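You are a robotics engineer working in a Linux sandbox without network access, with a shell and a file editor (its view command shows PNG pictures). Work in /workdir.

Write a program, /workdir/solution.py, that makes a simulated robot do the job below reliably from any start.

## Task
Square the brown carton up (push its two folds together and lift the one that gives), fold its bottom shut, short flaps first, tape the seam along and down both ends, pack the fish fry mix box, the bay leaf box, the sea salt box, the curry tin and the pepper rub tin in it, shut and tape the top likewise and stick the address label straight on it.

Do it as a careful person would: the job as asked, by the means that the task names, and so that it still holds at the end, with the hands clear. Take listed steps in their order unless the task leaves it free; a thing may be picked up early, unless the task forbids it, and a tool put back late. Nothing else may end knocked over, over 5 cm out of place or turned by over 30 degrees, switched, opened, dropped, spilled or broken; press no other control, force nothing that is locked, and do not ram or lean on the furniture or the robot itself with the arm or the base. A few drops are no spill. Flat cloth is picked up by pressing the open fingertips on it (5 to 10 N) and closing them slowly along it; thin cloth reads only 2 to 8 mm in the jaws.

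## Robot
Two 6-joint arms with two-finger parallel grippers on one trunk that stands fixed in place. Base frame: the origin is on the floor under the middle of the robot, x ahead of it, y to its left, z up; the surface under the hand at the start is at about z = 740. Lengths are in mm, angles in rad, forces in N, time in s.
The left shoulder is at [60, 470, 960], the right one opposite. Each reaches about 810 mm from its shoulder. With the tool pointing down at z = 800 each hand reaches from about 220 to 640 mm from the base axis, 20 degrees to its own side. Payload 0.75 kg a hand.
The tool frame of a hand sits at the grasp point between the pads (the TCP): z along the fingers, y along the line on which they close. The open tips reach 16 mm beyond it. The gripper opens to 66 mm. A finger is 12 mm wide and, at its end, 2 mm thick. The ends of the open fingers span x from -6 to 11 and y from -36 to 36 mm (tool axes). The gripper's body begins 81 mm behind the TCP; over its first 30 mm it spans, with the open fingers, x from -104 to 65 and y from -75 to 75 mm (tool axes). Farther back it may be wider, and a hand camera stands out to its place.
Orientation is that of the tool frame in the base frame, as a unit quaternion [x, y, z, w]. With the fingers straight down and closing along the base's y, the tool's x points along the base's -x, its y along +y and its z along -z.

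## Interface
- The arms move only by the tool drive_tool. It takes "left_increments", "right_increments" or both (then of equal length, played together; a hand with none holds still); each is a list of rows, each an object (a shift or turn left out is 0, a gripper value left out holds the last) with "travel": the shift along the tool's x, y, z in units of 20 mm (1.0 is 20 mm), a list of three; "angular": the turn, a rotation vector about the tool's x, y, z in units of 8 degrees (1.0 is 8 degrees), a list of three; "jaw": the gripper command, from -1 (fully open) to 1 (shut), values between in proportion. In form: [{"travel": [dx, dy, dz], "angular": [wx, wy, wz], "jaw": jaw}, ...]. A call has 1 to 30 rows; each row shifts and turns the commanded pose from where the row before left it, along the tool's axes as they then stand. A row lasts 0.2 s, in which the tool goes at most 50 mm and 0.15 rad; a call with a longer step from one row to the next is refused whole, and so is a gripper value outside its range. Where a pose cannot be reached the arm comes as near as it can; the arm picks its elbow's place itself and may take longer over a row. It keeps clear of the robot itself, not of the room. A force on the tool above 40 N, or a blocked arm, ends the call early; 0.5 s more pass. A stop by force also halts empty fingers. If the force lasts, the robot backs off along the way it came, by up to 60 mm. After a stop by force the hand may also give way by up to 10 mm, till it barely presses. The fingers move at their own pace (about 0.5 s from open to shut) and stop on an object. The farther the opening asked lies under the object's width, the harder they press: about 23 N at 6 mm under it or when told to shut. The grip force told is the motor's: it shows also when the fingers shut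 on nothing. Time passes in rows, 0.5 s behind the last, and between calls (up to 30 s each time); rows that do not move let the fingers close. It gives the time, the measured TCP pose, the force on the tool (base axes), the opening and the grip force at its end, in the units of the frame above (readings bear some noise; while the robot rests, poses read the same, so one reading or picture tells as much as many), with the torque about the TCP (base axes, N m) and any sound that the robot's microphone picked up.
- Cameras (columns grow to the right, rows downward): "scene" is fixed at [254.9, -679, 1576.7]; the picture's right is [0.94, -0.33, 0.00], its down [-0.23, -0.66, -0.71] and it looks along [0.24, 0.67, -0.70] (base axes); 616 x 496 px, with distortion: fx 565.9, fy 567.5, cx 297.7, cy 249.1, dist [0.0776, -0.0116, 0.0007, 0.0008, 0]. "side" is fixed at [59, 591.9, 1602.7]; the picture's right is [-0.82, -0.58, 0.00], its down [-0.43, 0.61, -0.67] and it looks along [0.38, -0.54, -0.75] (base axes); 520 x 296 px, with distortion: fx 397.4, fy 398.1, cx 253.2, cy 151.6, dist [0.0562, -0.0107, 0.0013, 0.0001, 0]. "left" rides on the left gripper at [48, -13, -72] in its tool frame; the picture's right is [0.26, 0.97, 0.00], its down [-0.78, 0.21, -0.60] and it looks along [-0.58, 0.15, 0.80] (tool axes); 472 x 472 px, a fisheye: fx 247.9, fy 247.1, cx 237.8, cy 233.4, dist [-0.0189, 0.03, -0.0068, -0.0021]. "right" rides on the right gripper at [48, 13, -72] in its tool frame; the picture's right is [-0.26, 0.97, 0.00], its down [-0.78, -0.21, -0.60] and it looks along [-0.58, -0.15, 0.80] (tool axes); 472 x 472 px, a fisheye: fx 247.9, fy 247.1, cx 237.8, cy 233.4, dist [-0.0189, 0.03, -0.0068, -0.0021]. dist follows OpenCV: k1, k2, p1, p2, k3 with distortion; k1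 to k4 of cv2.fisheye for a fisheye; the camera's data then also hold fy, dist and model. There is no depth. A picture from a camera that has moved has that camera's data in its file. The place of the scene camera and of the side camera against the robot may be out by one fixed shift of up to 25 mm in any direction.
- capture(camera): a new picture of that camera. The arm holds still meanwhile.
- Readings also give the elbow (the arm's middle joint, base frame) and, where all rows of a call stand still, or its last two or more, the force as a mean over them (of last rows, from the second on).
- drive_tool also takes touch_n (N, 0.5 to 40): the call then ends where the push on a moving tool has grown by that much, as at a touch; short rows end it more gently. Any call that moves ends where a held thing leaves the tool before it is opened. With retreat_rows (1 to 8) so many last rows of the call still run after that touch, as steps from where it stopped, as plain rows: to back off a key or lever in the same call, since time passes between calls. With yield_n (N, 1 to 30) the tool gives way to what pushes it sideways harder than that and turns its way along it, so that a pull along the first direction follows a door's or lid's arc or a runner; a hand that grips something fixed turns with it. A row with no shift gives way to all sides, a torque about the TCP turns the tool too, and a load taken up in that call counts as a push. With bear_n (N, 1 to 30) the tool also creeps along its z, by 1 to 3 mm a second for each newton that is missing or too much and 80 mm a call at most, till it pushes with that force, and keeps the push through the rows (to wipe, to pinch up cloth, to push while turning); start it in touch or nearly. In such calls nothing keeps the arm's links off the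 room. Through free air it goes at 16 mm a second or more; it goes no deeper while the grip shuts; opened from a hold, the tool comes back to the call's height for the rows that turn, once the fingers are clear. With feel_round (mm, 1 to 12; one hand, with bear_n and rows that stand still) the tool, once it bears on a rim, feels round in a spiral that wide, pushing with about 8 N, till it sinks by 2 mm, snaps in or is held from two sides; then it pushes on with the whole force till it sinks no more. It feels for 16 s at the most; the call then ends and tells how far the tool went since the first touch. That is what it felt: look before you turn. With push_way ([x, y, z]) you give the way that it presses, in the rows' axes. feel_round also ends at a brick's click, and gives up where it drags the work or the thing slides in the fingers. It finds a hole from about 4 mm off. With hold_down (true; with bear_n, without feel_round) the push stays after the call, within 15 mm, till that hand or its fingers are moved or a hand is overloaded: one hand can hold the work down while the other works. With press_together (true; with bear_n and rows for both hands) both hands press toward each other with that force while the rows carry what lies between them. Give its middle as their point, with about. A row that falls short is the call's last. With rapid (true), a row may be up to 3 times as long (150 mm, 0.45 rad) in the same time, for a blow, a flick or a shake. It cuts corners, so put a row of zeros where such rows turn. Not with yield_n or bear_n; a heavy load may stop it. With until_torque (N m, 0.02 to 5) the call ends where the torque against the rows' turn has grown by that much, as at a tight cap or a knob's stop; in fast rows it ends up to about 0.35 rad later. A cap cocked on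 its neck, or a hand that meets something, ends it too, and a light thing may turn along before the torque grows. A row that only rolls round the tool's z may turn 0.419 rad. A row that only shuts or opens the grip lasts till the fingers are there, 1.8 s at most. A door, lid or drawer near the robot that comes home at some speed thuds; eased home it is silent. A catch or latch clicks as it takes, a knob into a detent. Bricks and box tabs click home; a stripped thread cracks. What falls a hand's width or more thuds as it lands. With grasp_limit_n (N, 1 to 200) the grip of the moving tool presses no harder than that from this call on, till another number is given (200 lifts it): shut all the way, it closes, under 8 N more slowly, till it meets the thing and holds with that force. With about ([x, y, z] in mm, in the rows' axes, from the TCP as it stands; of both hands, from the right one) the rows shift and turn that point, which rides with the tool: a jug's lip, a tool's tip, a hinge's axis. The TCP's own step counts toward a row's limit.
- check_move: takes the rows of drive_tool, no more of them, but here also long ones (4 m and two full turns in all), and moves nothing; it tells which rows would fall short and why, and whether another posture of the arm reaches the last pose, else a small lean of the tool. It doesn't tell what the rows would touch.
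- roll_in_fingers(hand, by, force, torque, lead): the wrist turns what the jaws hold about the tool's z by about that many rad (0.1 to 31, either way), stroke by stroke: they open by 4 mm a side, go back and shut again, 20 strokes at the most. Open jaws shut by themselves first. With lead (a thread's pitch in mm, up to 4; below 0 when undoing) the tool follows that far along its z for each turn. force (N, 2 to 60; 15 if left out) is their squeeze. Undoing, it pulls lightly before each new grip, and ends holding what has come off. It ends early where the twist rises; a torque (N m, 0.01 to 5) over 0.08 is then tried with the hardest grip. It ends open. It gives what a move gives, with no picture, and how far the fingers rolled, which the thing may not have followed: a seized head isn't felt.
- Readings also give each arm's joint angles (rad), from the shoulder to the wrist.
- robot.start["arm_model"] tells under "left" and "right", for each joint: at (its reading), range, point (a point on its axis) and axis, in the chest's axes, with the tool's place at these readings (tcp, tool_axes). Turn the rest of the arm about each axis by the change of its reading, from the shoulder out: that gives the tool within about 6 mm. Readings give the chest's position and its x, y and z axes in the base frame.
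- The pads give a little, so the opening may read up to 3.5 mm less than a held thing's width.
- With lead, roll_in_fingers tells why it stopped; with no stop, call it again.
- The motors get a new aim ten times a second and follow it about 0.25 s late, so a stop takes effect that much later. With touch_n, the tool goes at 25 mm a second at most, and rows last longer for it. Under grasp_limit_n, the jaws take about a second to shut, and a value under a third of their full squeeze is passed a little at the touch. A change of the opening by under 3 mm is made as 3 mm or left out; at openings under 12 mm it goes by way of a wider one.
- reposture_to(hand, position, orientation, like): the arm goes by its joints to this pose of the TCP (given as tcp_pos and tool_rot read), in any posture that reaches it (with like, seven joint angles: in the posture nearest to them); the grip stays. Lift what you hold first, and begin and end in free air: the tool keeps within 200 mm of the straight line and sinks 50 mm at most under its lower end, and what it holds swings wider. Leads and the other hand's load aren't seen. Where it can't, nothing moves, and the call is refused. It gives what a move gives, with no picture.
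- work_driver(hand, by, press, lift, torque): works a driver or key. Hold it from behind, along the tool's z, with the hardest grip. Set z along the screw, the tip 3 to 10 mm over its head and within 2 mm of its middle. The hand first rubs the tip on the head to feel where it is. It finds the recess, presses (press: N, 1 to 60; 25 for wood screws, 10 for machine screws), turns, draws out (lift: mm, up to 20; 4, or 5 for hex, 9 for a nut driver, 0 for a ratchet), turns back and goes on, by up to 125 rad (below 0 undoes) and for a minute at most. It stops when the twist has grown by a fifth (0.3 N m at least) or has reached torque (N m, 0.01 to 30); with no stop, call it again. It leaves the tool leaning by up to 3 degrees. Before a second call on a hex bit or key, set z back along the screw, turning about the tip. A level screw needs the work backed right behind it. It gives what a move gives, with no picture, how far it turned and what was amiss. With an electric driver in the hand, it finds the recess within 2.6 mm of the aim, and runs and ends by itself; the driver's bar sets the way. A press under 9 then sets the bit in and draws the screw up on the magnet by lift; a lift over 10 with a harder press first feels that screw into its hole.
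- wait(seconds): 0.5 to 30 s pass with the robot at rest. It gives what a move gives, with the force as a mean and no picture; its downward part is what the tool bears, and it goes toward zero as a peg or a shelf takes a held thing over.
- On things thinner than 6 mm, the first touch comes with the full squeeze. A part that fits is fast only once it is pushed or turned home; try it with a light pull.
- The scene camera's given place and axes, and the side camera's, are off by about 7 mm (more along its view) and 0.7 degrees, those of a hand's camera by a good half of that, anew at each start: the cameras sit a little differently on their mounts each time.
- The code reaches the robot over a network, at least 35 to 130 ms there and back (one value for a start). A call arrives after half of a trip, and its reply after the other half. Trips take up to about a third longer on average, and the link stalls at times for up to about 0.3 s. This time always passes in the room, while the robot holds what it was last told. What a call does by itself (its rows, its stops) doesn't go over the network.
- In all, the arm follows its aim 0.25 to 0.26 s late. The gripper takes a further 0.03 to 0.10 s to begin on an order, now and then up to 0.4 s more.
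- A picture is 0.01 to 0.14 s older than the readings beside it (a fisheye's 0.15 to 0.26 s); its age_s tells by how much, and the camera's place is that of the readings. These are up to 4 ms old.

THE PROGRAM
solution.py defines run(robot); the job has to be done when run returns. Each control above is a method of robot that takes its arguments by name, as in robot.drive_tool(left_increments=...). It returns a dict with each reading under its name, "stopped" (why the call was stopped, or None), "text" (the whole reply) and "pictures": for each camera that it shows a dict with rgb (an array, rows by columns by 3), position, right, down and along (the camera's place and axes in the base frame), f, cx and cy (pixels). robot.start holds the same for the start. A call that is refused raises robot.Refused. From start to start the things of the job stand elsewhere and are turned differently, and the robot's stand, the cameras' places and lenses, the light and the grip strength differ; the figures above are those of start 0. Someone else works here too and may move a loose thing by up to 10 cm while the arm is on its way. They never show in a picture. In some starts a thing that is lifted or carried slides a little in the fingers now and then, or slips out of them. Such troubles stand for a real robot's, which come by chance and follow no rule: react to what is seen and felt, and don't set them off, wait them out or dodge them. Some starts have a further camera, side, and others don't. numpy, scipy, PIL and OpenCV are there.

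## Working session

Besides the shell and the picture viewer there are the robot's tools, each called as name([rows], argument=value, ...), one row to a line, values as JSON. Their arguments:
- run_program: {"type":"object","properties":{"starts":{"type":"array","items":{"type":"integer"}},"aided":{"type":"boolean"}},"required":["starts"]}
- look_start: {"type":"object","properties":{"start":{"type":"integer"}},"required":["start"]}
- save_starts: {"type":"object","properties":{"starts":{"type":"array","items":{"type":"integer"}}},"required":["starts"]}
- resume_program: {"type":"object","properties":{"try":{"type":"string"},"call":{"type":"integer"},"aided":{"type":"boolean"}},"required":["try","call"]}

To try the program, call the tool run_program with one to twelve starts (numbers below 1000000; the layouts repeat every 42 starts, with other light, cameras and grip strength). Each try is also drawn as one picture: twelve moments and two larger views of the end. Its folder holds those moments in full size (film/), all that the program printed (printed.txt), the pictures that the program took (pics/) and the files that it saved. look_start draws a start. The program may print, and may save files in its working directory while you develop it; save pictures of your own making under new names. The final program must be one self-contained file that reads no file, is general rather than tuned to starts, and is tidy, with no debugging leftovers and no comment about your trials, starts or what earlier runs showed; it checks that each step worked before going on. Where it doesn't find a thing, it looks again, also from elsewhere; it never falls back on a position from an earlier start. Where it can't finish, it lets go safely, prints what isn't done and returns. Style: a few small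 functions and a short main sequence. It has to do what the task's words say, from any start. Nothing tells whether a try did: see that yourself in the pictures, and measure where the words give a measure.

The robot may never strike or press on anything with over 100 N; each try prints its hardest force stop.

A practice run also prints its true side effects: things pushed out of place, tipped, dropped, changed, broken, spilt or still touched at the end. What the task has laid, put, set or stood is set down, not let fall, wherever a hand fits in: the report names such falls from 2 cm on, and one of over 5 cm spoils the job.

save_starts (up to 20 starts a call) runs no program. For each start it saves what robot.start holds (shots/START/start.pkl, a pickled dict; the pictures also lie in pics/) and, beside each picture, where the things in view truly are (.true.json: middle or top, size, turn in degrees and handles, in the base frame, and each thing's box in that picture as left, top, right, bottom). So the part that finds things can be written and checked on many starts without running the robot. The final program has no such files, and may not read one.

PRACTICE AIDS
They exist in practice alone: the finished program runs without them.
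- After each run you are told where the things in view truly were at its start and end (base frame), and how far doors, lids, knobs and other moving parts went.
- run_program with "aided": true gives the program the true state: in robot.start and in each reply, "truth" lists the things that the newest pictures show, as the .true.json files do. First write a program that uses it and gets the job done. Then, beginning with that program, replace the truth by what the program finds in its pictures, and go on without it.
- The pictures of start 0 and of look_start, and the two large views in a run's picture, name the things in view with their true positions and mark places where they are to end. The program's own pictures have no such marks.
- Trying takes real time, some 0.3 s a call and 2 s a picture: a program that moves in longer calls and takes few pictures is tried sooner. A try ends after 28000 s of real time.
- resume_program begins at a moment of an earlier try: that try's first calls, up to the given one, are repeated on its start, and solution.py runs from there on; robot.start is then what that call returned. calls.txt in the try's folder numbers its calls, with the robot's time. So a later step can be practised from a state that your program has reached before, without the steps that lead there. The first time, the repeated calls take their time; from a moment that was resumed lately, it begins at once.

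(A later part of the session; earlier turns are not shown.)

```bash
cd /workdir && cat src/30_calibrate.py src/40_square.py src/45_flaps.py
```

```text
# ---------------------------------------------------------------- the flat carton and self-calibration

def flat_edges():
    """Points on the flat carton's top face: place, inward direction, and kind (0 rim, 1 slot, 2 crease)."""
    lines = []
    for s in (1, -1):
        lines += [((-110, s * 131.5, 6.9), (42, s * 131.5, 12.7), -s * Y, 0),
                  ((58, s * 135.5, 13.5), (282, s * 135.5, 13), -s * Y, 0),
                  ((287, s * 55, 12.5), (287, s * 130, 12.5), -X, 0),
                  ((-117, s * 55, 6.5), (-117, s * 125, 6.5), X, 0),
                  ((50, s * 55, 13), (50, s * 125, 13), X, 1),
                  ((-110, s * 46.5, 6.9), (42, s * 46.5, 12.7), Y, 2),
                  ((58, s * 50.5, 13.5), (282, s * 50.5, 13), Y, 2)]
    points = np.vstack([np.linspace(a, b, 14) for a, b, _, _ in lines]) - 85 * X
    return points, np.repeat([line[2] for line in lines], 14, 0), np.repeat([line[3] for line in lines], 14)


def profiles(view, image, points, inward, along, reach):
    """An image sampled across edges: the profiles, their offsets, and the pixels with their normals."""
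    pixels = view.project(points)
    tangent = view.project(points + along) - pixels
    tangent /= np.linalg.norm(tangent, axis=1, keepdims=True) + 1e-9
    normal = tangent[:, ::-1] * [-1, 1]
    normal *= np.where((normal * (view.project(points + inward) - pixels)).sum(1) < 0, -1, 1)[:, None]
    offsets = np.arange(-reach - 2, reach + 2.01, 0.25)
    across = pixels[:, None] + offsets[:, None] * normal[:, None]
    values = np.mean([view.sample(image, across + d * tangent[:, None]) for d in range(-2, 3)], axis=0)
    return values, offsets[8:-8], pixels, normal


def gripper_mask(view):
    """Where a picture is dull and grey, as the robot is."""
    rgb = cv2.GaussianBlur(view.rgb, (0, 0), 1).astype(np.float32)
    dull = (rgb[..., 0] - rgb[..., 2] < 12) & (rgb[..., 1] < 150)
    return cv2.dilate(cv2.morphologyEx(dull.astype(np.uint8), cv2.MORPH_OPEN, np.ones((7, 7))), np.ones((9, 9)))


def sight_flat(view, flat, reach):
    """Camera pose relative to the flat carton, with the information matrix of (shift, turn), or None."""
    grey = cv2.GaussianBlur(view.rgb[..., :2].mean(-1).astype(np.float32), (0, 0), 0.7)
    hidden, (points, inward, kind) = gripper_mask(view), flat_edges()
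    start, x = inv(flat) @ view.T, np.zeros(6)

    def camera(x):
        return view.moved(pose(start[:3, 3] + x[:3], rot(x[3:]) @ start[:3, :3]))

    card = np.median(view.sample(grey, camera(x).project(points + 25 * inward)))
    for reach in [r for r in (26, 22, 18, 12, 8, 4, 2.5, 2.5) if r <= reach]:
        values, offsets, pixels, normal = profiles(camera(x), grey, points, inward, np.cross(inward, Z), reach)
        step = (values[:, 12:-4] - values[:, 4:-12]) * ((values[:, 16:] > 0.75 * card) | (reach <= 4))
        line = (values[:, :-16] + values[:, 16:]) / 2 - values[:, 8:-8]
        score = np.where((kind == 0)[:, None], step, line)
        found = pixels + offsets[score.argmax(1), None] * normal
        ok = (score.max(1) > np.where(kind == 2, 3, 18)) & view.inside(found) & ((kind == 0) | (reach <= 4))
        ok &= view.sample(hidden, found) == 0
        if ok.sum() < 20:
            return None
        fit = least_squares(
            lambda x: np.r_[((camera(x).project(points[ok]) - found[ok]) * normal[ok]).sum(1), x[:3] / 30, x[3:] / 0.1],
            x, loss="cauchy", f_scale=max(0.4, reach / 6), x_scale=[1, 1, 1, 0.003, 0.003, 0.003])
        x = fit.x
    if (abs(fit.fun) < 0.7).sum() < max(70, 0.7 * ok.sum()):
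        return None
    return camera(x).T, fit.jac.T @ fit.jac


def solve_calibration(rig, sights, flat):
    """Fit both arms' terms and the flat carton's place to the sights. Returns the place and each sight's misfit."""
    n = len(SPREAD)
    floor = np.diag([0.7] * 3 + [0.1 * DEG] * 3) ** 2
    for _ in range(4):
        H = np.diag(np.r_[SPREAD, SPREAD, 100, 100, 1] ** -2.0)
        g = -H @ np.r_[rig.left.terms, rig.right.terms, 0, 0, 0]
        misfits = []
        for arm, view, relative, information in sights:
            believed, seen = view.recalibrated(arm).T, flat @ relative
            error = np.r_[(seen - believed)[:3, 3], rotvec(seen @ inv(believed))]
            lever = np.block([[np.eye(3), -skew((believed - view.tool)[:3, 3])], [np.zeros((3, 3)), np.eye(3)]])
            A = np.zeros((6, 2 * n + 3))
            first = rig.arms.index(arm) * n
            A[:, first:first + n] = np.hstack([lever @ arm.basis(view.q), np.kron(np.eye(2), believed[:3, :3])])
            A[:2, -3:-1], A[:, -1] = -np.eye(2), -np.r_[np.cross(Z, (seen - flat)[:3, 3]), Z]
            B = np.kron(np.eye(2), flat[:3, :3])
            W = np.linalg.inv(B @ np.linalg.inv(information) @ B.T * 0.5 + floor)
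            misfits.append(np.sqrt(error @ W @ error / 6))
            H, g = H + A.T @ W @ A, g + A.T @ W @ error
        step = np.linalg.solve(H, g)
        rig.left.terms, rig.right.terms = rig.left.terms + step[:n], rig.right.terms + step[n:2 * n]
        flat = placed(*(flat[:2, 3] + step[-3:-1]), yaw_of(flat) + step[-1])
    return flat, np.array(misfits)


def gaze(eye, target, roll):
    """Tool pose that aims the hand's camera from about `eye` at `target`; at roll 0 the camera is uppermost."""
    along = unit(np.subtract(target, eye))
    return tool(eye, along, np.cross(along, Z)) @ turn(Z, roll) @ turn(Y, 0.5) @ shift(-48, 0, 72)


def calibration_poses(arm, target):
    """Varied poses, high over the table, from which the hand's camera sees the whole flat carton."""
    poses = []
    for x, y, z, roll in ((380, 200, 1130, 0), (330, 330, 1030, -50), (470, 260, 1050, -80), (430, 150, 1150, -130),
                          (300, 220, 1060, 40), (400, 310, 1000, 80), (470, 210, 1100, 120), (340, 150, 1130, 150),
                          (420, 250, 1020, 20), (300, 290, 1120, -20)):
        eye = np.array([x, arm.side * y + 0.5 * target[1], z])
        poses.append(gaze(eye, target, arm.side * roll * DEG))
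    return poses


def calibrate(rig, flat):
    """Find the arms' and cameras' errors from views of the flat carton. Returns the carton's place."""
    sights = []
    for k, poses in enumerate(zip(*[calibration_poses(arm, flat[:3, 3]) for arm in rig.arms])):
        goals = {arm: T for arm, T in zip(rig.arms, poses) if arm.slack(T) > 0.1}
        if goals:
            rig.swing(goals)
            rig.note(rig.robot.wait(seconds=0.5))
        for arm in goals:
            view = rig.look(arm)
            sight = sight_flat(view, flat, 26 if k < 3 else 12)
            if sight:
                sights.append((arm, view, *sight))
                flat, misfits = solve_calibration(rig, sights, flat)
    for name in rig.fixed:
        view = rig.look(name)
        sight = sight_flat(view, flat, 22)
        if sight:
            rig.fixed[name] = flat @ sight[0] @ inv(view.T)
    return flat



# ---------------------------------------------------------------- squaring the carton up
# Flat frame: origin on the table midway between the folds, x toward the right fold, y toward the top flaps.

LONG, SHORT, GRIP_LINE = 240.0, 170.0, -8.0
BOTTOM_UP, TOP_UP = TABLE + 135.5, TABLE + 52.5


def fold_tip(arm, jaws=66):
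    """Edge of the outer fingertip, which pushes on a fold."""
    return np.array([4.0, jaws / 2 * arm.side, 16.0])


def at_folds(rig, frame, span, heights, leans, tilts, force=0.0, jaws=66):
    """Goals for the outer fingertips on a frame's x axis, with the hands leaning outward and tilted toward its y."""
    goals = {}
    for arm, z, lean, tilt in zip(rig.arms, *np.broadcast_arrays(heights, leans, tilts, (0, 0))[:3]):
        s, c = arm.side * np.sin(lean * DEG), np.cos(lean * DEG)
        T = tool(np.array([-arm.side * span / 2, 0, z]), (s, 0, -c), -np.array([c, 0, s]), fold_tip(arm, jaws))
        T = frame @ T @ turn(Y, tilt * DEG, fold_tip(arm, jaws) - 7 * np.sign(tilt) * X)
        goals[arm] = arm.pressing(T, force * arm.side * frame[:3, 0])
    return goals


def span_at(opening):
    """Distance between the fingertips in the two folds when the walls stand open by an angle."""
    return 2 + np.hypot(LONG + SHORT * np.cos(opening * DEG), SHORT * np.sin(opening * DEG))


def fold_span(rig):
    left, right = (apply(arm.pose, fold_tip(arm)) for arm in rig.arms)
    return np.linalg.norm(left - right)


def tilts_for(frame):
    """The more the carton lies askew, the more the hands tilt to keep their wrists bent."""
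    return np.multiply((0.6, -0.3), yaw_of(frame) / DEG + 90)


def feel_table(rig, line):
    """Lower the fingertips beside the folds till they touch. Returns the heights that they read there."""
    def beside(z):
        return at_folds(rig, line @ shift(2), 428, z, 18, tilts_for(line))

    rig.swing(beside(120), {arm: 66 for arm in rig.arms})
    rig.move(beside(20))
    rig.settle(beside(20), 1.5)
    for arm, T in beside(-15).items():
        if not rig.move({arm: T}, 20, touch_n=8):
            raise Failed("the table is not felt")
    heights = np.array([apply(arm.pose, fold_tip(arm))[2] - apply(T, fold_tip(arm))[2] for arm, T in beside(0.7).items()])
    return np.where(abs(heights) < 3.5, heights, 0)


def crack_open(rig, line):
    """Push the two folds together, with the fingertips at the height of their creases, and lift them a little."""
    def squeezing(span, force):
        return at_folds(rig, line, span, creases, 18, tilts_for(line), force)

    creases = feel_table(rig, line) + (3.5, 9.0)
    print("   creases", creases)
    rig.move(squeezing(418, 0), 40)
    rig.settle(squeezing(418, 0), 0.7)
    force = min(16, *(58 / gap(squeezing(408, 1)[arm], T)[0] for arm, T in squeezing(408, 0).items()))
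    rig.move(squeezing(408, force), 40)
    for heights, leans, most in (((5, 33), (21, 18), 16), ((16, 56), (31, 23), 10)):
        rig.move(at_folds(rig, line, 408, heights, leans, tilts_for(line), min(force, most)), 50)
    return 370 < fold_span(rig) < 409


def stand_up(rig, line, spot):
    """Roll the opening carton upright between its folds, bottom up, and bend it so far past square that it stays square."""
    def rising(t, roll, z, opening, lean, force):
        frame = between(line, spot, t)
        tilts = tilts_for(frame) - np.interp(roll, [60, 90], [0, 8])
        return at_folds(rig, frame @ shift(z=z) @ turn(X, -roll * DEG), span_at(opening), 0, lean, tilts, force)

    def upright(yaw, z, opening, force):
        frame = spot @ turn(Z, yaw * DEG) @ shift(z=z - GRIP_LINE) @ turn(X, -90 * DEG)
        return at_folds(rig, frame, span_at(opening), 0, (90 - 0.55 * yaw, 90 + 0.55 * yaw), -12 - 0.35 * yaw, force, 14)

    slide = [at_folds(rig, T, 407, (22, 58), (31, 23), tilts_for(T), 9) for T in (between(line, spot, t) for t in (0.3, 0.6))]
    steps = ((0.8, 0, 85, 28, 50, 7), (1, 0, 125, 34, 75, 6), (1, 0, 150, 40, 90, 5.5), (1, 22, 175, 44, 90, 5),
             (1, 45, 190, 48, 90, 5), (1, 68, 190, 53, 90, 4.5), (1, 90, 175, 58, 90, 4))
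    rig.move(path(slide), 70)
    rig.move(path([rising(*step) for step in steps]), 110)
    rig.move(path([upright(40 * t, 165 - 20 * t, 60 + 12 * t, 4) for t in np.linspace(0, 1, 6)]), 100, {arm: 14 for arm in rig.arms})
    rig.move(path([upright(40, 137, opening, 2.5) for opening in np.linspace(78, 132, 7)]), 90)
    rig.move(path([upright(40, 137, opening, 0) for opening in (120, 105, 90, 75, 60)]), 80)
    rig.move({arm: shift(z=60) @ arm.goal @ shift(z=-30) for arm in rig.arms})
    return placed(*spot[:2, 3], 95 * DEG, BOTTOM_UP)


def square_up(rig, job):
    line, spot = find_flat(rig, job.flat) @ shift(y=GRIP_LINE), placed(*job.spot, -90 * DEG)
    if not crack_open(rig, line):
        raise Failed("the carton does not open")
    box = find_box(rig, stand_up(rig, line, spot))
    prefold(rig, box)
    job.box = find_box(rig, box)


# ---------------------------------------------------------------- flaps
# Box frame: origin in the middle between the walls, x along the seam toward the left hand, z up.

def heading(azimuth):
    return np.array([np.cos(azimuth), np.sin(azimuth), 0.0])


def fingertips(p, outward, elevation, normal):
    """Hand, camera up, that comes from `outward` at an elevation and touches a face of that normal at p."""
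    T = tool(p, -outward * np.cos(elevation) - Z * np.sin(elevation), np.cross(Z, outward))
    return T @ shift(-np.clip(4 - 40 * (T[:3, 0] @ normal), -3, 11), 0, -16)


def on_flap(hinge, out, angle, radius):
    """Point on a flap's outer face, and its normal, when it is folded in by `angle`."""
    normal = out * np.cos(angle) + Z * np.sin(angle)
    return hinge + radius * (Z * np.cos(angle) - out * np.sin(angle)) + 2 * normal, normal


def on_short_flap(box, arm, angle):
    out = arm.side * X
    p, normal = on_flap(122 * out + 46.5 * Z, out, angle * DEG, 58)
    return box @ fingertips(p, out, np.interp(angle, [0, 137], [46, 72]) * DEG, normal)


def on_near_flap(box, arm, angle, force):
    p, normal = on_flap(87 * Y + 50.5 * Z, Y, angle * DEG, 55)
    return arm.pressing(box @ fingertips(p, unit(Y - X), 50 * DEG, normal), -force * box[:3, :3] @ normal)


def on_far_flap(box, arm, angle, force):
    """Open hand whose one fingertip pushes the far flap; when that is shut, the other rests on the near flap."""
    p, normal = on_flap(-87 * Y + 50.5 * Z, -Y, angle * DEG, np.interp(angle, [45, 90], [66, 54]))
    return arm.pressing(box @ tool(p + 80 * X, -X - 1.3 * Z, -Y, (11, 33, 16)), -force * box[:3, :3] @ normal)


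def beside_seam(box, arm, force):
    """Shut left hand that holds the box down by its far flap, out of the tape gun's way."""
    T = tool(np.array([30, -68, 52.5]), (-1, 1, -1.5), -X - Y, (11, 0, 16))
    return arm.pressing(box @ T, -force * Z)


def astride(box, arm, x, y, z, roll, opening, down=0.0, slope=24):
    """Open hand at its end of the box: one fingertip at (x, y, z) on the short flap, the other outside a long flap."""
    out = arm.side * X
    T = tool(np.array([arm.side * x, -arm.side * y, z]), -out - Z * np.tan(slope * DEG), np.cross(Z, out))
    return arm.pressing(box @ T @ turn(Z, roll * DEG) @ shift(-4, -1 - opening / 2, -16), -down * Z)


def prefold(rig, box):
    """Fold the short flaps in once, which breaks their creases and forces the walls square."""
    rig.swing({arm: shift(z=50) @ on_short_flap(box, arm, -35) for arm in rig.arms}, {arm: 30 for arm in rig.arms})
    angles = (-30, 0, 15, 30, 45, 60, 75, 90, 60, 30, 0)
    rig.move({arm: [on_short_flap(box, arm, angle) for angle in angles] for arm in rig.arms}, 90)
    rig.lift(60, *rig.arms)


def fold_flaps(rig, box):
    """Hold the short flaps down with one finger of each hand while the other finger rolls a long flap over them."""
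    def go(arms, *places, **options):
        rig.move({arm: [astride(box, arm, *place) for place in places] for arm in arms}, 80, **options)

    rig.swing({arm: astride(box, arm, 170, 42, 150, 10, 66) for arm in rig.arms}, {arm: 66 for arm in rig.arms})
    go(rig.arms, (150, 42, 110, 10, 66), (120, 42, 102, 10, 66), (100, 40, 96, 10, 66, 2), (86, 40, 80, 10, 66, 5),
       (80, 38, 62, 15, 66, 7), (80, 38, 50, 20, 66, 9))
    for arm in rig.right, rig.left:
        go([arm], (82, 35, 50, 45, 66, 10))
        go([arm], (82, 35, 50, 50, 50, 10), (84, 35, 50, 75, 50, 11), (86, 35, 49, 100, 50, 12), openings={arm: 50})
        go([arm], (88, 38, 54, 100, 50, 5), (112, 40, 56, 100, 50, 3, 32))
        go([arm], (130, 36, 57, 90, 66, 2, 42), (150, 28, 57, 84, 66, 3, 45), (148, 26, 30, 84, 66, 6, 45),
           (146, 26, 5, 84, 66, 10, 45), openings={arm: 66})
    go(rig.arms, (150, 26, 40, 84, 66, 0, 45), (180, 36, 100, 84, 66, 0, 40), (190, 42, 160, 84, 66, 0, 35))


def shut_long_flaps(rig, box):
    """Shut the long flaps and leave the left hand holding both down."""
    left, right = rig.arms
    rig.swing({right: shift(z=70) @ on_near_flap(box, right, 25, 0), left: shift(z=80) @ on_far_flap(box, left, 0, 0)},
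              {right: 0, left: 66})
    rig.move({right: [on_near_flap(box, right, *step) for step in ((25, 0), (50, 2), (70, 5), (90, 10))]}, 80)
    steps = ((0, 0), (25, 1), (45, 6), (60, 6), (75, 7), (90, 10))
    rig.move({left: [on_far_flap(box, left, *step) for step in steps]}, 80)
    rig.lift(100, right)
```

```bash
cd /workdir && cat src/48_carry.py src/50_gun.py src/60_pack.py src/90_main.py
```

```text
# ---------------------------------------------------------------- moving the box

CORNER, PIVOT = np.array([124.0, -89.0, 0.0]), -22.0


def on_end_walls(rig, box, room=0.0, force=0.0):
    """Goals for shut fingertips on the two end walls."""
    goals = {}
    for arm in rig.arms:
        normal = arm.side * box[:3, 0]
        along = -heading((94 if arm is rig.left else -74) * DEG) - 0.62 * Z
        T = tool(apply(box, (arm.side * 125, 0, 22)), along, np.cross(Z, along), (-3, 0, 16))
        goals[arm] = arm.pressing(T @ shift(z=-room), -force * normal)
    return goals


def carry_box(rig, box, to):
    """Clamp the box between its end walls and set it down at another place."""
    rig.swing(on_end_walls(rig, shift(z=50) @ box, 80), {arm: 0 for arm in rig.arms})
    rig.move(path([on_end_walls(rig, box, 50), on_end_walls(rig, box, 12)]))
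    rig.move(on_end_walls(rig, box, 0, 7), 40)
    lifted = [shift(z=15) @ between(box, to, t) for t in np.linspace(0, 1, 7)]
    rig.move(path([on_end_walls(rig, T, 0, 7) for T in lifted + [to]]), 80)
    rig.move(path([on_end_walls(rig, to, 12), on_end_walls(rig, to, 50), on_end_walls(rig, shift(z=50) @ to, 80)]), 100)
    return find_box(rig, to)


def on_corners(rig, box, room=0.0, force=0.0):
    """Goals for open hands astride two opposite edges of the box, leaning toward where the arms come from."""
    goals = {}
    for arm in rig.arms:
        out = arm.side * unit(X - Y)
        want = box[:3, :3].T @ unit(heading((80 if arm is rig.left else -92) * DEG) + 0.6 * Z)
        swerve = np.clip(np.arctan2(np.cross(out, want)[2], out @ want), -0.4, 0.4)
        rise, level = np.clip(np.arcsin(want[2]), -0.55, 0.55), rot(Z * swerve) @ out
        middle = arm.side * CORNER + PIVOT * Z - 33 * rot(-Z * swerve) @ out + room * level
        T = tool(middle, -level * np.cos(rise) - Z * np.sin(rise), np.cross(Z, level), (4, 0, 16))
        goals[arm] = arm.pressing(box @ T, -force * box[:3, :3] @ unit(arm.side * CORNER))
    return goals


def turn_over(rig, box, spot):
    """Turn the box over about the diagonal between two opposite edges."""
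    yaw = 72 * DEG - yaw_of(box) - 2 * np.arctan2(CORNER[1], CORNER[0])
    way = []
    for t in np.linspace(0, 1, 25):
        height = np.interp(t, [0, 0.2, 0.75, 1], [BOTTOM_UP + PIVOT, 950, 950, TOP_UP - PIVOT])
        R = rot(Z * yaw * t ** 2) @ box[:3, :3] @ rot(unit(CORNER) * -np.pi * np.clip((t - 0.05) / 0.85, 0, 1))
        way.append(pose(np.r_[box[:2, 3] + t * (spot - box[:2, 3]), height], R) @ shift(z=-PIVOT))
    rig.swing(on_corners(rig, shift(z=130) @ box, 70), {arm: 66 for arm in rig.arms})
    rig.move(path([on_corners(rig, box, 60), on_corners(rig, box, 10)]))
    rig.move(on_corners(rig, box, 0, 8), 40)
    rig.move(path([on_corners(rig, T, 0, 8) for T in way]), 100)
    rig.move(path([on_corners(rig, way[-1], 12), on_corners(rig, way[-1], 60),
                   on_corners(rig, shift(z=130) @ way[-1], 70)]), 100)
    return find_box(rig, placed(*spot, 72 * DEG, TOP_UP))


# ---------------------------------------------------------------- the tape gun
# Gun frame: x to the nose, z up along the roller while the gun lies on its side, origin on the table.

ROLLER, ROLLER_RADIUS = np.array([139.5, -47.5, 29.0]), 12.0
GUN_WEIGHT, GUN_CENTRE = 3.7, np.array([38.0, 14.0, 29.0])
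TOP_GRIP = tool(np.array([-52, -14, 29.0]), -Z, Y)
WORK_GRIP = tool(np.array([-52, -14, 22.0]), (np.sin(42 * DEG), 0, -np.cos(42 * DEG)), -Y)
ROOF, END = 52.5 + ROLLER_RADIUS, 124 + ROLLER_RADIUS


def gun_rolled(lying, t):
    """The gun part t of the way from lying to standing on its roller, whose lower rim stays in place."""
    rim = ROLLER * (1, 1, 0) - ROLLER_RADIUS * Y
    return (lying @ pose(rim) @ turn(Z, -35 * DEG * t) @ turn(X, 90 * DEG * t)
            @ turn(Z, -35 * DEG * t, ROLLER_RADIUS * Y) @ pose(-rim))


def gun_upright(box, centre, pitch):
    """The gun with its roller's middle at `centre` of the box frame, trailing along the seam, handle up by `pitch`."""
    return box @ pose(centre, np.column_stack([-X, Z, Y])) @ turn(Z, -pitch * DEG) @ pose(-ROLLER)


def parking_place(arm, flat, gun):
    """Where the gun is clear of the carton and lies right for the wrist."""
    x, y = np.clip(gun[0, 3], 388, 470), min(-465, apply(flat, (205, 0, 0))[1] - 150)
    return placed(x, y, np.arctan2(y - arm.shoulder[1], x - 150) - 36 * DEG)


def grasp_gun(rig, guess, grip):
    """Take the lying gun by its handle. Returns where it lies."""
    arm = rig.right
    rig.swing({arm: shift(z=200) @ guess @ grip}, {arm: 56})
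    gun = find_gun(rig, guess)
    rig.move({arm: [shift(z=100) @ gun @ grip, shift(z=30) @ gun @ grip]})
    rig.move({arm: gun @ grip}, 60)
    rig.settle({arm: gun @ grip})
    rig.grip({arm: 0})
    if not 17 < arm.opening < 28:
        raise Failed("the tape gun is not in the hand")
    return gun


def slide_gun(rig, guess, to):
    """Slide the lying gun over the table."""
    arm, gun = rig.right, grasp_gun(rig, guess, TOP_GRIP)
    rig.move({arm: [shift(z=3) @ between(gun, to, t) @ TOP_GRIP for t in np.linspace(0.2, 1, 5)]}, 80)
    rig.grip({arm: 56})
    rig.lift(200, arm)
    return to


def take_gun(rig, guess):
    """Roll the gun upright on the table, where its weight cannot twist it in the fingers, and lift it."""
    arm, gun = rig.right, grasp_gun(rig, guess, WORK_GRIP)
    hold = inv(gun) @ arm.pose
    rig.move({arm: [gun_rolled(gun, t) @ hold for t in np.linspace(0.1, 1, 10)]}, 120)
    rig.lift(120, arm)
    return held_gun(rig, hold)


def lay_gun(rig, hold, place):
    arm = rig.right
    rig.swing({arm: shift(z=150) @ gun_rolled(place, 1) @ hold})
    hold = held_gun(rig, hold)
    rig.move({arm: shift(z=25) @ gun_rolled(place, 1) @ hold})
    rig.move({arm: [shift(z=3) @ gun_rolled(place, t) @ hold for t in np.linspace(1, 0, 11)]}, 100)
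    rig.grip({arm: 56})
    rig.lift(200, arm)


class Taping:
    """Steers the held gun's roller in the box frame. Each stretch of tape that sticks is heard to rip off the roll."""

    def __init__(self, rig, box, hold):
        self.rig, self.arm, self.box, self.hold = rig, rig.right, box, hold
        self.bias = np.zeros(3)
        rig.sounds.clear()

    @property
    def stuck(self):
        return self.rig.sounds.count("rip")

    @property
    def roller(self):
        return apply(inv(self.box) @ self.arm.pose @ inv(self.hold), ROLLER)

    def goal(self, x, z, pitch, push=np.zeros(3)):
        gun = gun_upright(self.box, self.bias + (x, 0, z), pitch)
        T = self.arm.pressing(gun @ self.hold, GUN_WEIGHT * Z, apply(gun, GUN_CENTRE))
        return self.arm.pressing(T, self.box[:3, :3] @ push, apply(gun, ROLLER))

    def go(self, *places, speed=50):
        self.rig.move({self.arm: [self.goal(*place) for place in places]}, speed)

    def hover(self, x, z, pitch):
        """Bring the roller down to a place in free air, and learn how far the arm falls short there."""
        self.go((x, z + 24, pitch), (x, z, pitch), speed=80)
        self.hold = held_gun(self.rig, self.hold)
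        self.bias = np.clip(self.bias + (x, 0, z) - self.roller, -30, 30)

    def press(self, x, z, pitch, way, forces):
        """Push the roller on with growing force till the tape sticks. Returns the force that did it, or None."""
        before = self.stuck
        for force in forces:
            self.go((x, z, pitch, force * way), speed=50)
            if self.stuck > before:
                return force
        return None

    def stick(self, x, z, pitch, way):
        """Stick the stretch at a place, coming from free air."""
        for lower in (0, 8, -6):
            self.hover(x - 12 * way[0], z - lower - 12 * way[2], pitch)
            if self.press(x, z - lower * abs(way[0]), pitch, way, (3, 5, 7, 9, 11)):
                return
        raise Failed("the tape does not stick")

    def along_wall(self, end, pitch):
        """Stick both stretches of an end wall, in the order in which the tape runs."""
        for z in (44, 16)[::end]:
            self.stick(end * END, z, pitch, -end * X)
            self.go((end * (END + 12), z, pitch))

    def along_roof(self, first, last):
        """Stick the seam's stretches from `first` up to `last`."""
        for k in range(first, last):
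            x = 20 * k - 110
            if k == 0:
                self.stick(x, ROOF, 90, -Z)
            else:
                self.press(x, ROOF, 90, -Z, (6, 8.5, 11))
            self.bias[:2] += 0.5 * ((x, 0) - self.roller[:2])
        self.go((x, ROOF + 15, 90))

    def cut(self):
        """Tilt the blade against the tape and draw the gun away till the tape parts."""
        for place in ((175, 15, 45), (190, 45, 70), (195, 85, 80), (195, 125, 80), (195, 165, 80)):
            self.go(place, speed=80)
            if "snap" in self.rig.sounds:
                return
        raise Failed("the tape is not cut")


def tape_seam(rig, box, hold):
    """Run the tape up one end wall, along the seam and down the other, while the left hand holds the box."""
    left, taping = rig.left, Taping(rig, box, hold)
    rig.swing({rig.right: taping.goal(-175, 90, 110)})
    taping.along_wall(-1, 110)
    taping.go((-146, 78, 100), speed=80)
    taping.along_roof(0, 5)
    rig.lift(60, left, speed=60)
    rig.swing({left: shift(z=60) @ beside_seam(box, left, 0)}, {left: 0})
    rig.move({left: [shift(z=20) @ beside_seam(box, left, 0), beside_seam(box, left, 9)]}, 80)
    taping.along_roof(5, 12)
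    taping.go((135, 82, 60), (150, 65, 35), speed=80)
    taping.along_wall(1, 35)
    taping.cut()
    taping.go((150, 190, 80), (-100, 190, 90), speed=150)
    rig.lift(120, left)
    return taping.hold


# ---------------------------------------------------------------- packing
# Item frame: origin in the middle of its foot, x along its long side. The gripper only just fits into the box, so it
# leans to reach the far end and tilts to reach the sides; an item is set down on an edge and then lies flat.

TRAY, FLOOR = TABLE + 12, -44.5
Item = namedtuple("Item", "name size hue")
Slot = namedtuple("Slot", "x y offset lean tilt")
CURRY, PEPPER = Item("curry tin", (53, 53, 40), 14), Item("pepper rub tin", (53, 53, 40), 0)
BAY, FISH = Item("bay leaf box", (70, 50, 30), 50), Item("fish fry mix box", (115, 55, 40), 24)
SALT = Item("sea salt box", (70, 45, 35), 105)
SLOTS = (Slot(-74, -51, 0, 33, 24), Slot(-6, -53, 0, 12, 24), Slot(70, -50, -22, 0, 24),
         Slot(-48, 42, 14, 19, 19), Slot(62, 42, -16, 0, 19))


def item_grip(item, slot):
    along = (-np.sin(slot.lean * DEG), 0, -np.cos(slot.lean * DEG))
    return tool(np.array([slot.offset, 0, item.size[2] - 12]), along, -Y, (4, 0, 10))


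def picking_pose(arm, item, place, grip):
    """The most upright way to reach an item. Tilted jaws tip it on an edge as they close."""
    turns = np.arange(0, 360, 15 if item.name.endswith("tin") else 180) * DEG
    for tilts in ((0,), (-8, 8), (-15, 15), (-22, 22)):
        options = [place @ turn(Z, a) @ shift(z=-0.3 * abs(b)) @ turn(X, b * DEG, (item.size[2] - 14) * Z) @ grip
                   for a in turns for b in tilts]
        best = max(options, key=lambda T: min(arm.slack(T), arm.slack(T @ shift(z=-90))))
        if arm.slack(best) > 0.2:
            break
    return best


def pick(rig, item, guess, grip):
    """Take an item and lift it. Returns the tool's pose in the item's frame."""
    arm = rig.left
    rig.swing({arm: picking_pose(arm, item, guess, grip) @ shift(z=-90)}, {arm: 66})
    goal = picking_pose(arm, item, find_item(rig, item, guess), grip)
    rig.move({arm: goal @ shift(z=-35)})
    rig.settle({arm: goal @ shift(z=-35)}, 2.5)
    rig.move({arm: goal}, 60)
    rig.settle({arm: goal}, 2)
    rig.grip({arm: 0})
    if abs(arm.opening - item.size[1] + 2) > 5:
        raise Failed(f"the {item.name} is not in the hand")
    rig.move({arm: shift(z=50) @ goal @ shift(z=-50)}, 100)
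    return grip


def set_in(rig, box, item, slot, hold):
    """Lower the held item into its slot, till it touches the floor of the box."""
    def over(height):
        edge, rise = (0, -np.sign(slot.y) * item.size[1] / 2, 0), max(height - 120, 0)
        T = shift(slot.x + 0.3 * rise, slot.y, FLOOR + height) @ turn(X, np.sign(slot.y) * slot.tilt * DEG, edge)
        return box @ T @ turn(Y, 0.1 * rise * DEG) @ hold

    arm = rig.left
    rig.swing({arm: over(220)})
    hold = held_item(rig, item, hold)
    rig.move({arm: over(135)})
    rig.settle({arm: over(135)}, 2)
    rig.move({arm: over(50)}, 80)
    rig.settle({arm: over(50)}, 2)
    rig.move({arm: over(-12)}, 25, touch_n=7)
    print("   set", apply(inv(over(0)), arm.pose[:3, 3]), arm.force)
    rig.grip({arm: min(item.size[1] + 14, 66)})
    rig.move({arm: [over(height) for height in (40, 130, 220)]}, 100)


def pack(rig, job):
    places = find_items(rig)
    tins = sorted((CURRY, PEPPER), key=lambda tin: -np.linalg.norm(places[tin][:3, 3] - rig.left.shoulder))
    for item, slot in zip((*tins, BAY, FISH, SALT), SLOTS):
        hold = pick(rig, item, places[item], item_grip(item, slot))
        job.box = find_box(rig, job.box, [rig.right])
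        set_in(rig, job.box, item, slot, hold)


# ---------------------------------------------------------------- the job

def look_round(rig, job):
    job.flat = calibrate(rig, find_flat(rig, None))
    job.spot = np.array([np.clip(apply(job.flat, (-85, 0, 0))[0] + 70, 365, 415), -100])
    job.gun = job.gun_home = find_gun(rig, None)


def make_room(rig, job):
    job.gun = slide_gun(rig, job.gun, parking_place(rig.right, job.flat, job.gun))


def fold_shut(rig, job):
    fold_flaps(rig, job.box)
    box = find_box(rig, job.box)
    job.box = carry_box(rig, box, placed(min(job.spot[0], 400), -125 if box[2, 3] > TOP_UP else -100, 143 * DEG, box[2, 3]))


def tape_shut(rig, job):
    shut_long_flaps(rig, job.box)
    job.box = find_box(rig, job.box, [rig.right])
    hold = tape_seam(rig, job.box, take_gun(rig, job.gun))
    lay_gun(rig, hold, job.gun)


def set_upright(rig, job):
    box = turn_over(rig, find_box(rig, job.box), job.spot + (0, 20))
    job.box = carry_box(rig, box, placed(360, -38, 106 * DEG, TOP_UP))


def fold_top(rig, job):
    prefold(rig, find_box(rig, job.box))
    job.box = find_box(rig, job.box)
    fold_shut(rig, job)


def put_gun_back(rig, job):
    slide_gun(rig, job.gun, job.gun_home)


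STEPS = (("looking round", look_round),
         ("making room", make_room),
         ("squaring the carton up", square_up),
         ("folding the bottom shut", fold_shut),
         ("taping the bottom", tape_shut),
         ("turning the carton over", set_upright),
         ("packing", pack),
         ("folding the top shut", fold_top),
         ("taping the top", tape_shut),
         ("putting the tape gun back", put_gun_back))
```

```bash
cd /workdir && cat src/dev.py tools/lib.py tools/build.py && cat exp/all.py exp/pk1.py exp/pk2.py
```

```text
# ---- DEV HARNESS
import pickle, base64, time, traceback
np.set_printoptions(precision=1, suppress=True, linewidth=200)
class Tap:
    def __init__(s, robot, n0=0, offset=np.zeros(3)):
        s.offset=offset; s.r=robot; s.n=n0; s.start=robot.start; s.Refused=robot.Refused; s.truth={}; s.t=robot.start.get('time_s'); s.keep(robot.start); s.log=[]
    def keep(s, rep):
        s.now={t['name']:{k:(np.round(np.add(v,s.offset),1).tolist() if k in('centre','pivot','handles','top') and len(v) else v) for k,v in t.items()} for t in rep.get('truth',[])}
        s.truth.update(s.now); s.t=rep.get('time_s',s.t)
    def __getattr__(s, name):
        def f(**kw):
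            rep=getattr(s.r,name)(**kw); s.n+=1; s.keep(rep)
            s.log.append((s.n,name,{k:v for k,v in rep.items() if k not in('pictures','text')}))
            if rep.get('stopped') and 'as was asked' not in rep['stopped']: print('  [%d] STOPPED'%s.n, rep['stopped'][:75])
            extra=[l for l in rep.get('text','').split('\n') if l and not l.startswith(('time_s','left_','right_','chest','taken','left joints','right joints','stopped','stops so far')+(() if globals().get('HEAR') else ('heard: rip',)))]
            if extra: print('  [%d]'%s.n, ' | '.join(extra)[:260])
            return rep
        return f
def save(rig, job, tag=''):
    st=dict(arms={a.name:{k:v for k,v in a.__dict__.items()} for a in rig.arms}, rig={k:v for k,v in rig.__dict__.items() if k not in('robot','reply','left','right','arms')}, job=dict(job.__dict__), truth=rig.robot.truth, offset=rig.robot.offset)
    pickle.dump(st,open('state_%d.pkl'%rig.robot.n,'wb')); print('== CHECKPOINT',tag,'call',rig.robot.n,'t',rig.robot.t)
class Bag: pass
_play=Rig.play; SLACK={}
def _p(s,aims,*a,**k):
    import sys
    f=sys._getframe(1)
    while f.f_code.co_name in('move','swing','settle','grip','lift','go'): f=f.f_back
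    for arm,way in aims.items():
        key=f.f_code.co_name+arm.name[0].upper(); v=(round(float(min(arm.slack(T) for T in way)),2),s.robot.n); SLACK[key]=min(v,SLACK.get(key,v))
    return _play(s,aims,*a,**k)
Rig.play=_p
def boot(robot):
    if STATE is None: return Rig(Tap(robot)), (Job() if 'Job' in globals() else Bag())
    st=pickle.loads(base64.b64decode(STATE)); tap=Tap(robot,CALL0,st['offset']); tap.truth={**st['truth'],**tap.truth}
    rig=object.__new__(Rig); rig.robot=tap; rig.reply=robot.start; rig.sounds=[]
    for n in('left','right'):
        a=object.__new__(Arm); a.__dict__.update(st['arms'][n]); setattr(rig,n,a)
    rig.arms=(rig.left,rig.right); rig.__dict__.update(st['rig']); job=Job() if 'Job' in globals() else Bag(); job.__dict__.update(st['job'])
    return rig, job
def true_place(rig,name):
    t=rig.robot.truth[name]; return placed(*t['centre'][:2],t['yaw']*DEG)
def tell(rig,tag=''):
    T=rig.robot.now; c=T.get('brown carton',{})
    ab=lambda n:''.join(w[0] for w in n.split()[2:]).upper()
    print('[%d] %s'%(rig.robot.n,tag),'C',c.get('centre'),c.get('yaw'),c.get('tilt'),' '.join('%s=%d'%(ab(n),t['now']) for n,t in sorted(T.items()) if 'now' in t and n.startswith('brown') and abs(t['now'])>=1),
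          '| L',rig.left.pose[:3,3].round().astype(int),rig.left.force.round().astype(int),round(rig.left.opening),'R',rig.right.pose[:3,3].round().astype(int),rig.right.force.round().astype(int),round(rig.right.opening))
def snap(rig,*cams):
    return [rig.look(c) for c in (cams or ('scene',))]
def run(robot):
    import contextlib
    with open('out.txt','w') as f, contextlib.redirect_stdout(f):
        rig,job=boot(robot)
        try: experiment(rig,job)
        except Exception: flaps(rig,'FAILED'); print('\n'.join(l for l in traceback.format_exc().split('\n')[3:] if not l.startswith('    ')).replace('File "','').replace('solution.py",','')[-600:])
        save(rig,job,'end'); print('min slack',{k:v for k,v in SLACK.items() if v[0]<0.15})
    pickle.dump(rig.robot.log,open('log.pkl','wb')); pickle.dump(SHOTS,open('shots.pkl','wb'))
def flaps(rig,t=''):
    T=rig.robot.now; c=T.get('brown carton',{})
    ab=lambda n:''.join(w[0] for w in n.split()[2:]).upper()
    print(rig.robot.n,t,'C',c.get('centre'),c.get('yaw'),c.get('tilt'),' '.join('%s=%.0f'%(ab(n),v['now']) for n,v in sorted(T.items()) if 'now' in v and n.startswith('brown') and abs(v['now'])>=1 and ab(n) not in('BW','RW')))
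def track(rig,box,fn,goals,t='',**kw):
    w=path(goals); print('    slack',[round(float(min(a.slack(T) for T in w[a])),2) for a in w],end=' ')
    rig.move(w,**kw); flaps(rig,t)
def true_box(rig,guess):
    T=rig.robot.now; up='bottom' if guess[2,3]>830 else 'top'; P={}; A=[]; c=[]
    for w in('front','back','left','right'):
        t=T.get('brown carton %s %s flap'%(w,up))
        if t:
            p=np.array(t['pivot'],float); P[w]=p; long=w in('front','back'); a=unit(np.array(t['axis'])*(1,1,0)); n=np.cross(Z,a); n*=np.sign(n@(p-guess[:3,3]))
            c.append(p-n*(87 if long else 122))
            a=a if long else n
            A+=[a*np.sign(a@guess[:3,0])]*(100 if long else 1)
    if not A: print('   no flap in truth',list(T)); return guess
    m=np.mean(c,0)
    for u,v in(('left','right'),('front','back')):
        if u in P and v in P: m=(P[u]+P[v])/2
    a=np.mean(A,0); return placed(m[0],m[1],np.arctan2(a[1],a[0]),guess[2,3])
def true_hold(rig,H):
    """tool pose in the gun frame, from truth"""
    g=rig.robot.now.get('red tape gun'); R=rig.right
    if not g: print('   no gun in truth'); return H
    Ge=R.pose@inv(H); c=apply(inv(Ge),g['centre']); h=apply(inv(Ge),g['handles'][0])
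    a,b=unit([94.2,16.6,0]),unit(c-h); Q=rot(unit(np.cross(a,b)+1e-9)*np.arccos(np.clip(a@b,-1,1)))
    return inv(pose(c-Q@(29*Z),Q))@H
SHOTS=[]
def keep(rig,tag,views,**more):
    SHOTS.append(dict(tag=tag,n=rig.robot.n,views=[{k:x for k,x in v.__dict__.items() if k not in('smooth','tones','colours')} for v in views],truth=dict(rig.robot.now),**more))
def fmt(T): return '(%.0f %.0f %.0f)'%(T[0,3],T[1,3],yaw_of(T)/DEG)
def dev_box(rig,guess,arms=None):
    views=views_of(rig,guess[:3,3],arms or rig.arms); B=true_box(rig,guess); keep(rig,'box',views,guess=guess,true=B)
    flaps(rig,'box '+fmt(guess)+'->'+fmt(B))
    if guess[2,3]<830 and abs(yaw_of(B)/DEG-106)<12: packed(rig,B)
    return B
def dev_flat(rig,guess):
    if guess is None:
        if 'brown carton' not in rig.robot.truth: views_of(rig,np.array([400,-100,740.]),rig.arms)
        return true_place(rig,'brown carton')@shift(85)
    views=views_of(rig,guess[:3,3],rig.arms); T=rig.robot.now; F=guess
    for n,a in(('brown carton left wall',-35),('brown carton back wall',170)):
        if n in T:
            ax=np.array(T[n]['axis']); F=placed(*T[n]['centre'][:2],np.arctan2(ax[1],ax[0])+np.pi/2)@shift(85-a)
    if 'brown carton' in T and abs(T['brown carton']['centre'][2]-742)<4: F=true_place(rig,'brown carton')@shift(85)
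    keep(rig,'flat',views,guess=guess,true=F); S=flat_seen(views,F); print(rig.robot.n,'flat',fmt(guess),'->',fmt(F),'seen',S is not None and fmt(S)); return F if S is None else S
_cal=calibrate
def calibrate(rig,flat):
    F=_cal(rig,flat); t=rig.robot.truth['brown carton']; rig.robot.offset=np.r_[apply(F,(-85,0,0))[:2]-t['centre'][:2],0]; print('offset',rig.robot.offset,'yaw',round(yaw_of(F)/DEG-t['yaw'],1)); return F
def dev_gun(rig,guess):
    if guess is None:
        c=dev_flat(rig,None)[:3,3]+(18,-315,0); rig.swing({rig.right:gaze(c+(-60,30,330),c,np.pi)})
    v=rig.look(rig.right); keep(rig,'gun',[v],guess=guess)
    if 'red tape gun' not in rig.robot.now: print('   no gun in truth'); return guess
    G=true_place(rig,'red tape gun'); print(rig.robot.n,'gun',guess is not None and fmt(guess),'->',fmt(G)); return G
def dev_held(rig,H):
    v=rig.look(rig.right); Ht=true_hold(rig,H); keep(rig,'held',[v],guess=H,true=Ht,tool=rig.right.pose); return Ht
def true_item(rig,i):
    t=rig.robot.truth[i.name]; return placed(*t['centre'][:2],t['yaw']*DEG,t['centre'][2]-i.size[2]/2)
def dev_items(rig):
    rig.swing({rig.left:gaze(np.array([400,330,1120.]),(600,335,750),np.pi)},{rig.left:66}); rig.note(rig.robot.wait(seconds=0.5)); v=rig.look(rig.left); keep(rig,'items',[v])
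    return {i:true_item(rig,i) for i in(CURRY,PEPPER,BAY,FISH,SALT)}
def dev_item(rig,i,guess):
    v=rig.look(rig.left); keep(rig,'item',[v],guess=guess,name=i.name); return true_item(rig,i)
def dev_held_item(rig,i,H):
    v=rig.look(rig.left); keep(rig,'helditem',[v],guess=H,name=i.name,tool=rig.left.pose); t=rig.robot.now.get(i.name)
    print(rig.robot.n,i.name,'open',rig.left.opening,'in hand off',t and apply(H@inv(rig.left.pose),t['centre'])-(0,0,i.size[2]/2),t and t['tilt'],'F',rig.left.force); return H
def packed(rig,box):
    print('   packed',[(i.name[:4],apply(inv(box),t['centre']).round().astype(int).tolist(),round(wrap(t['yaw']*DEG-yaw_of(box),np.pi)/DEG),t['tilt']) for i in(CURRY,PEPPER,BAY,FISH,SALT) for t in[rig.robot.now.get(i.name)] if t and abs(apply(inv(box),t['centre'])[:2]).max()<125])
for _n_,_f_ in dict(find_items=dev_items,find_item=dev_item,held_item=dev_held_item,find_box=dev_box,find_flat=dev_flat,find_gun=dev_gun,held_gun=dev_held).items(): globals().setdefault(_n_,_f_)
def steps(rig,job,first,last):
    for k,(name,step) in list(enumerate(STEPS))[first:last+1]:
        step(rig,job); save(rig,job,'%d %s'%(k,name))
def trace_taping():
    _go=Taping.go
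    def go(s,*p,**k):
        n=s.stuck; _go(s,*p,**k); rig=s.rig; Ht=true_hold(rig,s.hold); G=inv(s.box)@s.arm.pose@inv(Ht); q=p[-1]; c=rig.robot.now.get('brown carton',{})
        print(rig.robot.n,np.round(q[:3]).astype(int),'F%d'%(np.abs(q[3]).max() if len(q)>3 else 0),'true',apply(G,ROLLER).round().astype(int),'rot',(rotvec(s.hold@inv(Ht))/DEG).round().astype(int)[1:],'sl %.1f'%s.arm.slack(s.goal(*q)),'RIP %d'%s.stuck if s.stuck>n else '')
    Taping.go=go
import glob,json,pickle,sys
from PIL import Image
sys.path.insert(0,'/workdir/tools')
from mont import mont
for _f in sorted(glob.glob('/workdir/src/[0-9]*.py')): exec(compile(open(_f).read(),_f,'exec'))
np.set_printoptions(precision=2,suppress=True,linewidth=200)
class Fake:
    def __init__(s,n=0): s.start=pickle.load(open(f'/workdir/shots/{n}/start.pkl','rb'))
def loadpic(path):
    d=json.load(open(path.replace('.png','.json'))); d['rgb']=np.array(Image.open(path).convert('RGB')); return d
def asview(d):
    T=d.get('given',d['T']); v=View(dict(rgb=d['rgb'],position=T[:3,3],right=T[:3,0],down=T[:3,1],along=T[:3,2],f=d['focal'][0],fy=d['focal'][1],cx=d['centre'][0],cy=d['centre'][1],dist=d['dist'],model='fisheye' if d['fisheye'] else None))
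    if 'given' in d:
        class A: read=d['read']; q=d['q']; opening=d['opening']; terms=np.zeros(6); corrected=staticmethod(lambda r,q:r)
        v=v.on(A); v.tool=d['tool']
    v.T=d['T']; return v
def shots(pat,tag):
    for d in sorted(glob.glob('/workdir/runs/'+pat)):
        try: S=pickle.load(open(d+'/shots.pkl','rb'))
        except FileNotFoundError: continue
        for s in S:
            if s['tag']==tag: s['run']=d.split('/')[-1].replace('_start','/')+':%d'%s['n']; s['views']=[asview(v) for v in s['views']]; yield s
def overlay(v,shape,place,zoom=2,crop=True,mask=True,col=(0,255,255)):
    im=v.rgb.copy()
    if mask: im[v.tones[...,3]<.5]=(im[v.tones[...,3]<.5]*0.6+(60,0,60)).astype(np.uint8)
    im=cv2.resize(im,None,fx=zoom,fy=zoom,interpolation=cv2.INTER_CUBIC); P=np.vstack([shape.probes(v,place,0)[0].mean(0) for _ in range(2)]); px=(v.project(apply(place,P))+.5)*zoom-.5
    for p in px: cv2.circle(im,(int(round(p[0])),int(round(p[1]))),0,col,1)
    if crop and len(px):
        c=(px.min(0)+px.max(0))/2; h=int(max(np.ptp(px,axis=0).max()/2*1.15,30)); im=cv2.resize(cv2.getRectSubPix(im,(2*h,2*h),tuple(map(float,c))),(360,360),interpolation=cv2.INTER_AREA if h>180 else cv2.INTER_NEAREST)
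    return im
def err(T,true,per=2*np.pi): return np.r_[(T-true)[:2,3],wrap(yaw_of(T)-yaw_of(true),per)/DEG].round(1)
def rect(v,o,ex,ey,w,h,res=1.0,gain=1.0,step=None):
    U,V=np.meshgrid((np.arange(int(w/res))-w/res/2)*res,(np.arange(int(h/res))-h/res/2)*res)
    m=v.project(np.array(o,float)+U[...,None]*np.array(ex,float)+V[...,None]*np.array(ey,float)).astype(np.float32)
    im=cv2.remap(v.rgb,m[...,0],m[...,1],cv2.INTER_CUBIC); im=(255*(im/255.)**(1/gain)).astype(np.uint8)
    if step:
        H,W=im.shape[:2]; o=im.copy()
        for k in range(-60,61):
            x=int(W/2+k*step/res);y=int(H/2+k*step/res); c=(0,255,255) if k%5==0 else (255,255,255)
            cv2.line(o,(x,0),(x,H),c,1);cv2.line(o,(0,y),(W,y),c,1)
        im=cv2.addWeighted(im,.7,o,.3,0)
    return im
def newest(): 
    return sorted(glob.glob('/workdir/runs/*'))[-1]
#!/usr/bin/env python3
# build.py [exp/file.py [run_dir call]]  -> solution.py  (no args: final program)
import sys,glob,base64
src=''.join(open(f).read() for f in sorted(glob.glob('/workdir/src/[0-9]*.py')))
if len(sys.argv)>1:
    st='None';c=0
    if len(sys.argv)>2:
        c=int(sys.argv[3]); st=repr(base64.b64encode(open(f'/workdir/runs/{sys.argv[2]}/state_{c}.pkl','rb').read()).decode())
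    src+=open('/workdir/src/dev.py').read()+f'\nSTATE={st}\nCALL0={c}\n'+open(sys.argv[1]).read()
compile(src,'s','exec'); open('/workdir/solution.py','w').write(src)
def experiment(rig,job):
    steps(rig,job,0,99)
def experiment(rig,job):
    job.box=carry_box(rig,job.box,placed(360,-38,106*DEG,TOP_UP)); save(rig,job,'spot')
    steps(rig,job,6,6); job.box=find_box(rig,job.box); save(rig,job,'looked')
    t=rig.robot.truth['address label']; Lb=placed(*t['centre'][:2],t['yaw']*DEG,815); c=Lb[:3,3]; R=rig.right
    for eye in((-150,0,120),(-40,0,200),(-90,-130,50),(-170,0,15)):
        T=gaze(c+eye,c-(30,0,0),0 if eye[2]<100 else np.pi); print(R.slack(T))
        if R.slack(T)>0: rig.swing({R:T}); keep(rig,'label',[rig.look(R)])
    rig.swing({R:gaze(np.array([520,-130,960.]),(680,-130,800),0)}); keep(rig,'sheet',[rig.look(R)])
def experiment(rig,job):
    arm=rig.left; places=find_items(rig)
    for item,slot in((PEPPER,SLOTS[0]),(PEPPER,SLOTS[0]),(CURRY,SLOTS[1]),(FISH,SLOTS[3])):
        grip=item_grip(item,slot)
        rig.swing({arm:picking_pose(arm,item,true_item(rig,item),grip)@shift(z=-90)},{arm:66})
        place=find_item(rig,item,None); goal=picking_pose(arm,item,place,grip)
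        rig.move({arm: goal @ shift(z=-35)}); rig.settle({arm: goal @ shift(z=-35)}, 2.5); rig.move({arm: goal}, 60); rig.settle({arm: goal}, 2)
        rig.grip({arm:0}); H=grip; held_item(rig,item,H)
        try:
            for z in(15,40,90):
                rig.move({arm:shift(z=z)@goal},100); held_item(rig,item,H)
            rig.move({arm:shift(z=2)@goal},100)
        except Failed as e: print(e)
        rig.grip({arm:66}); rig.move({arm:goal@shift(z=-90)})
```

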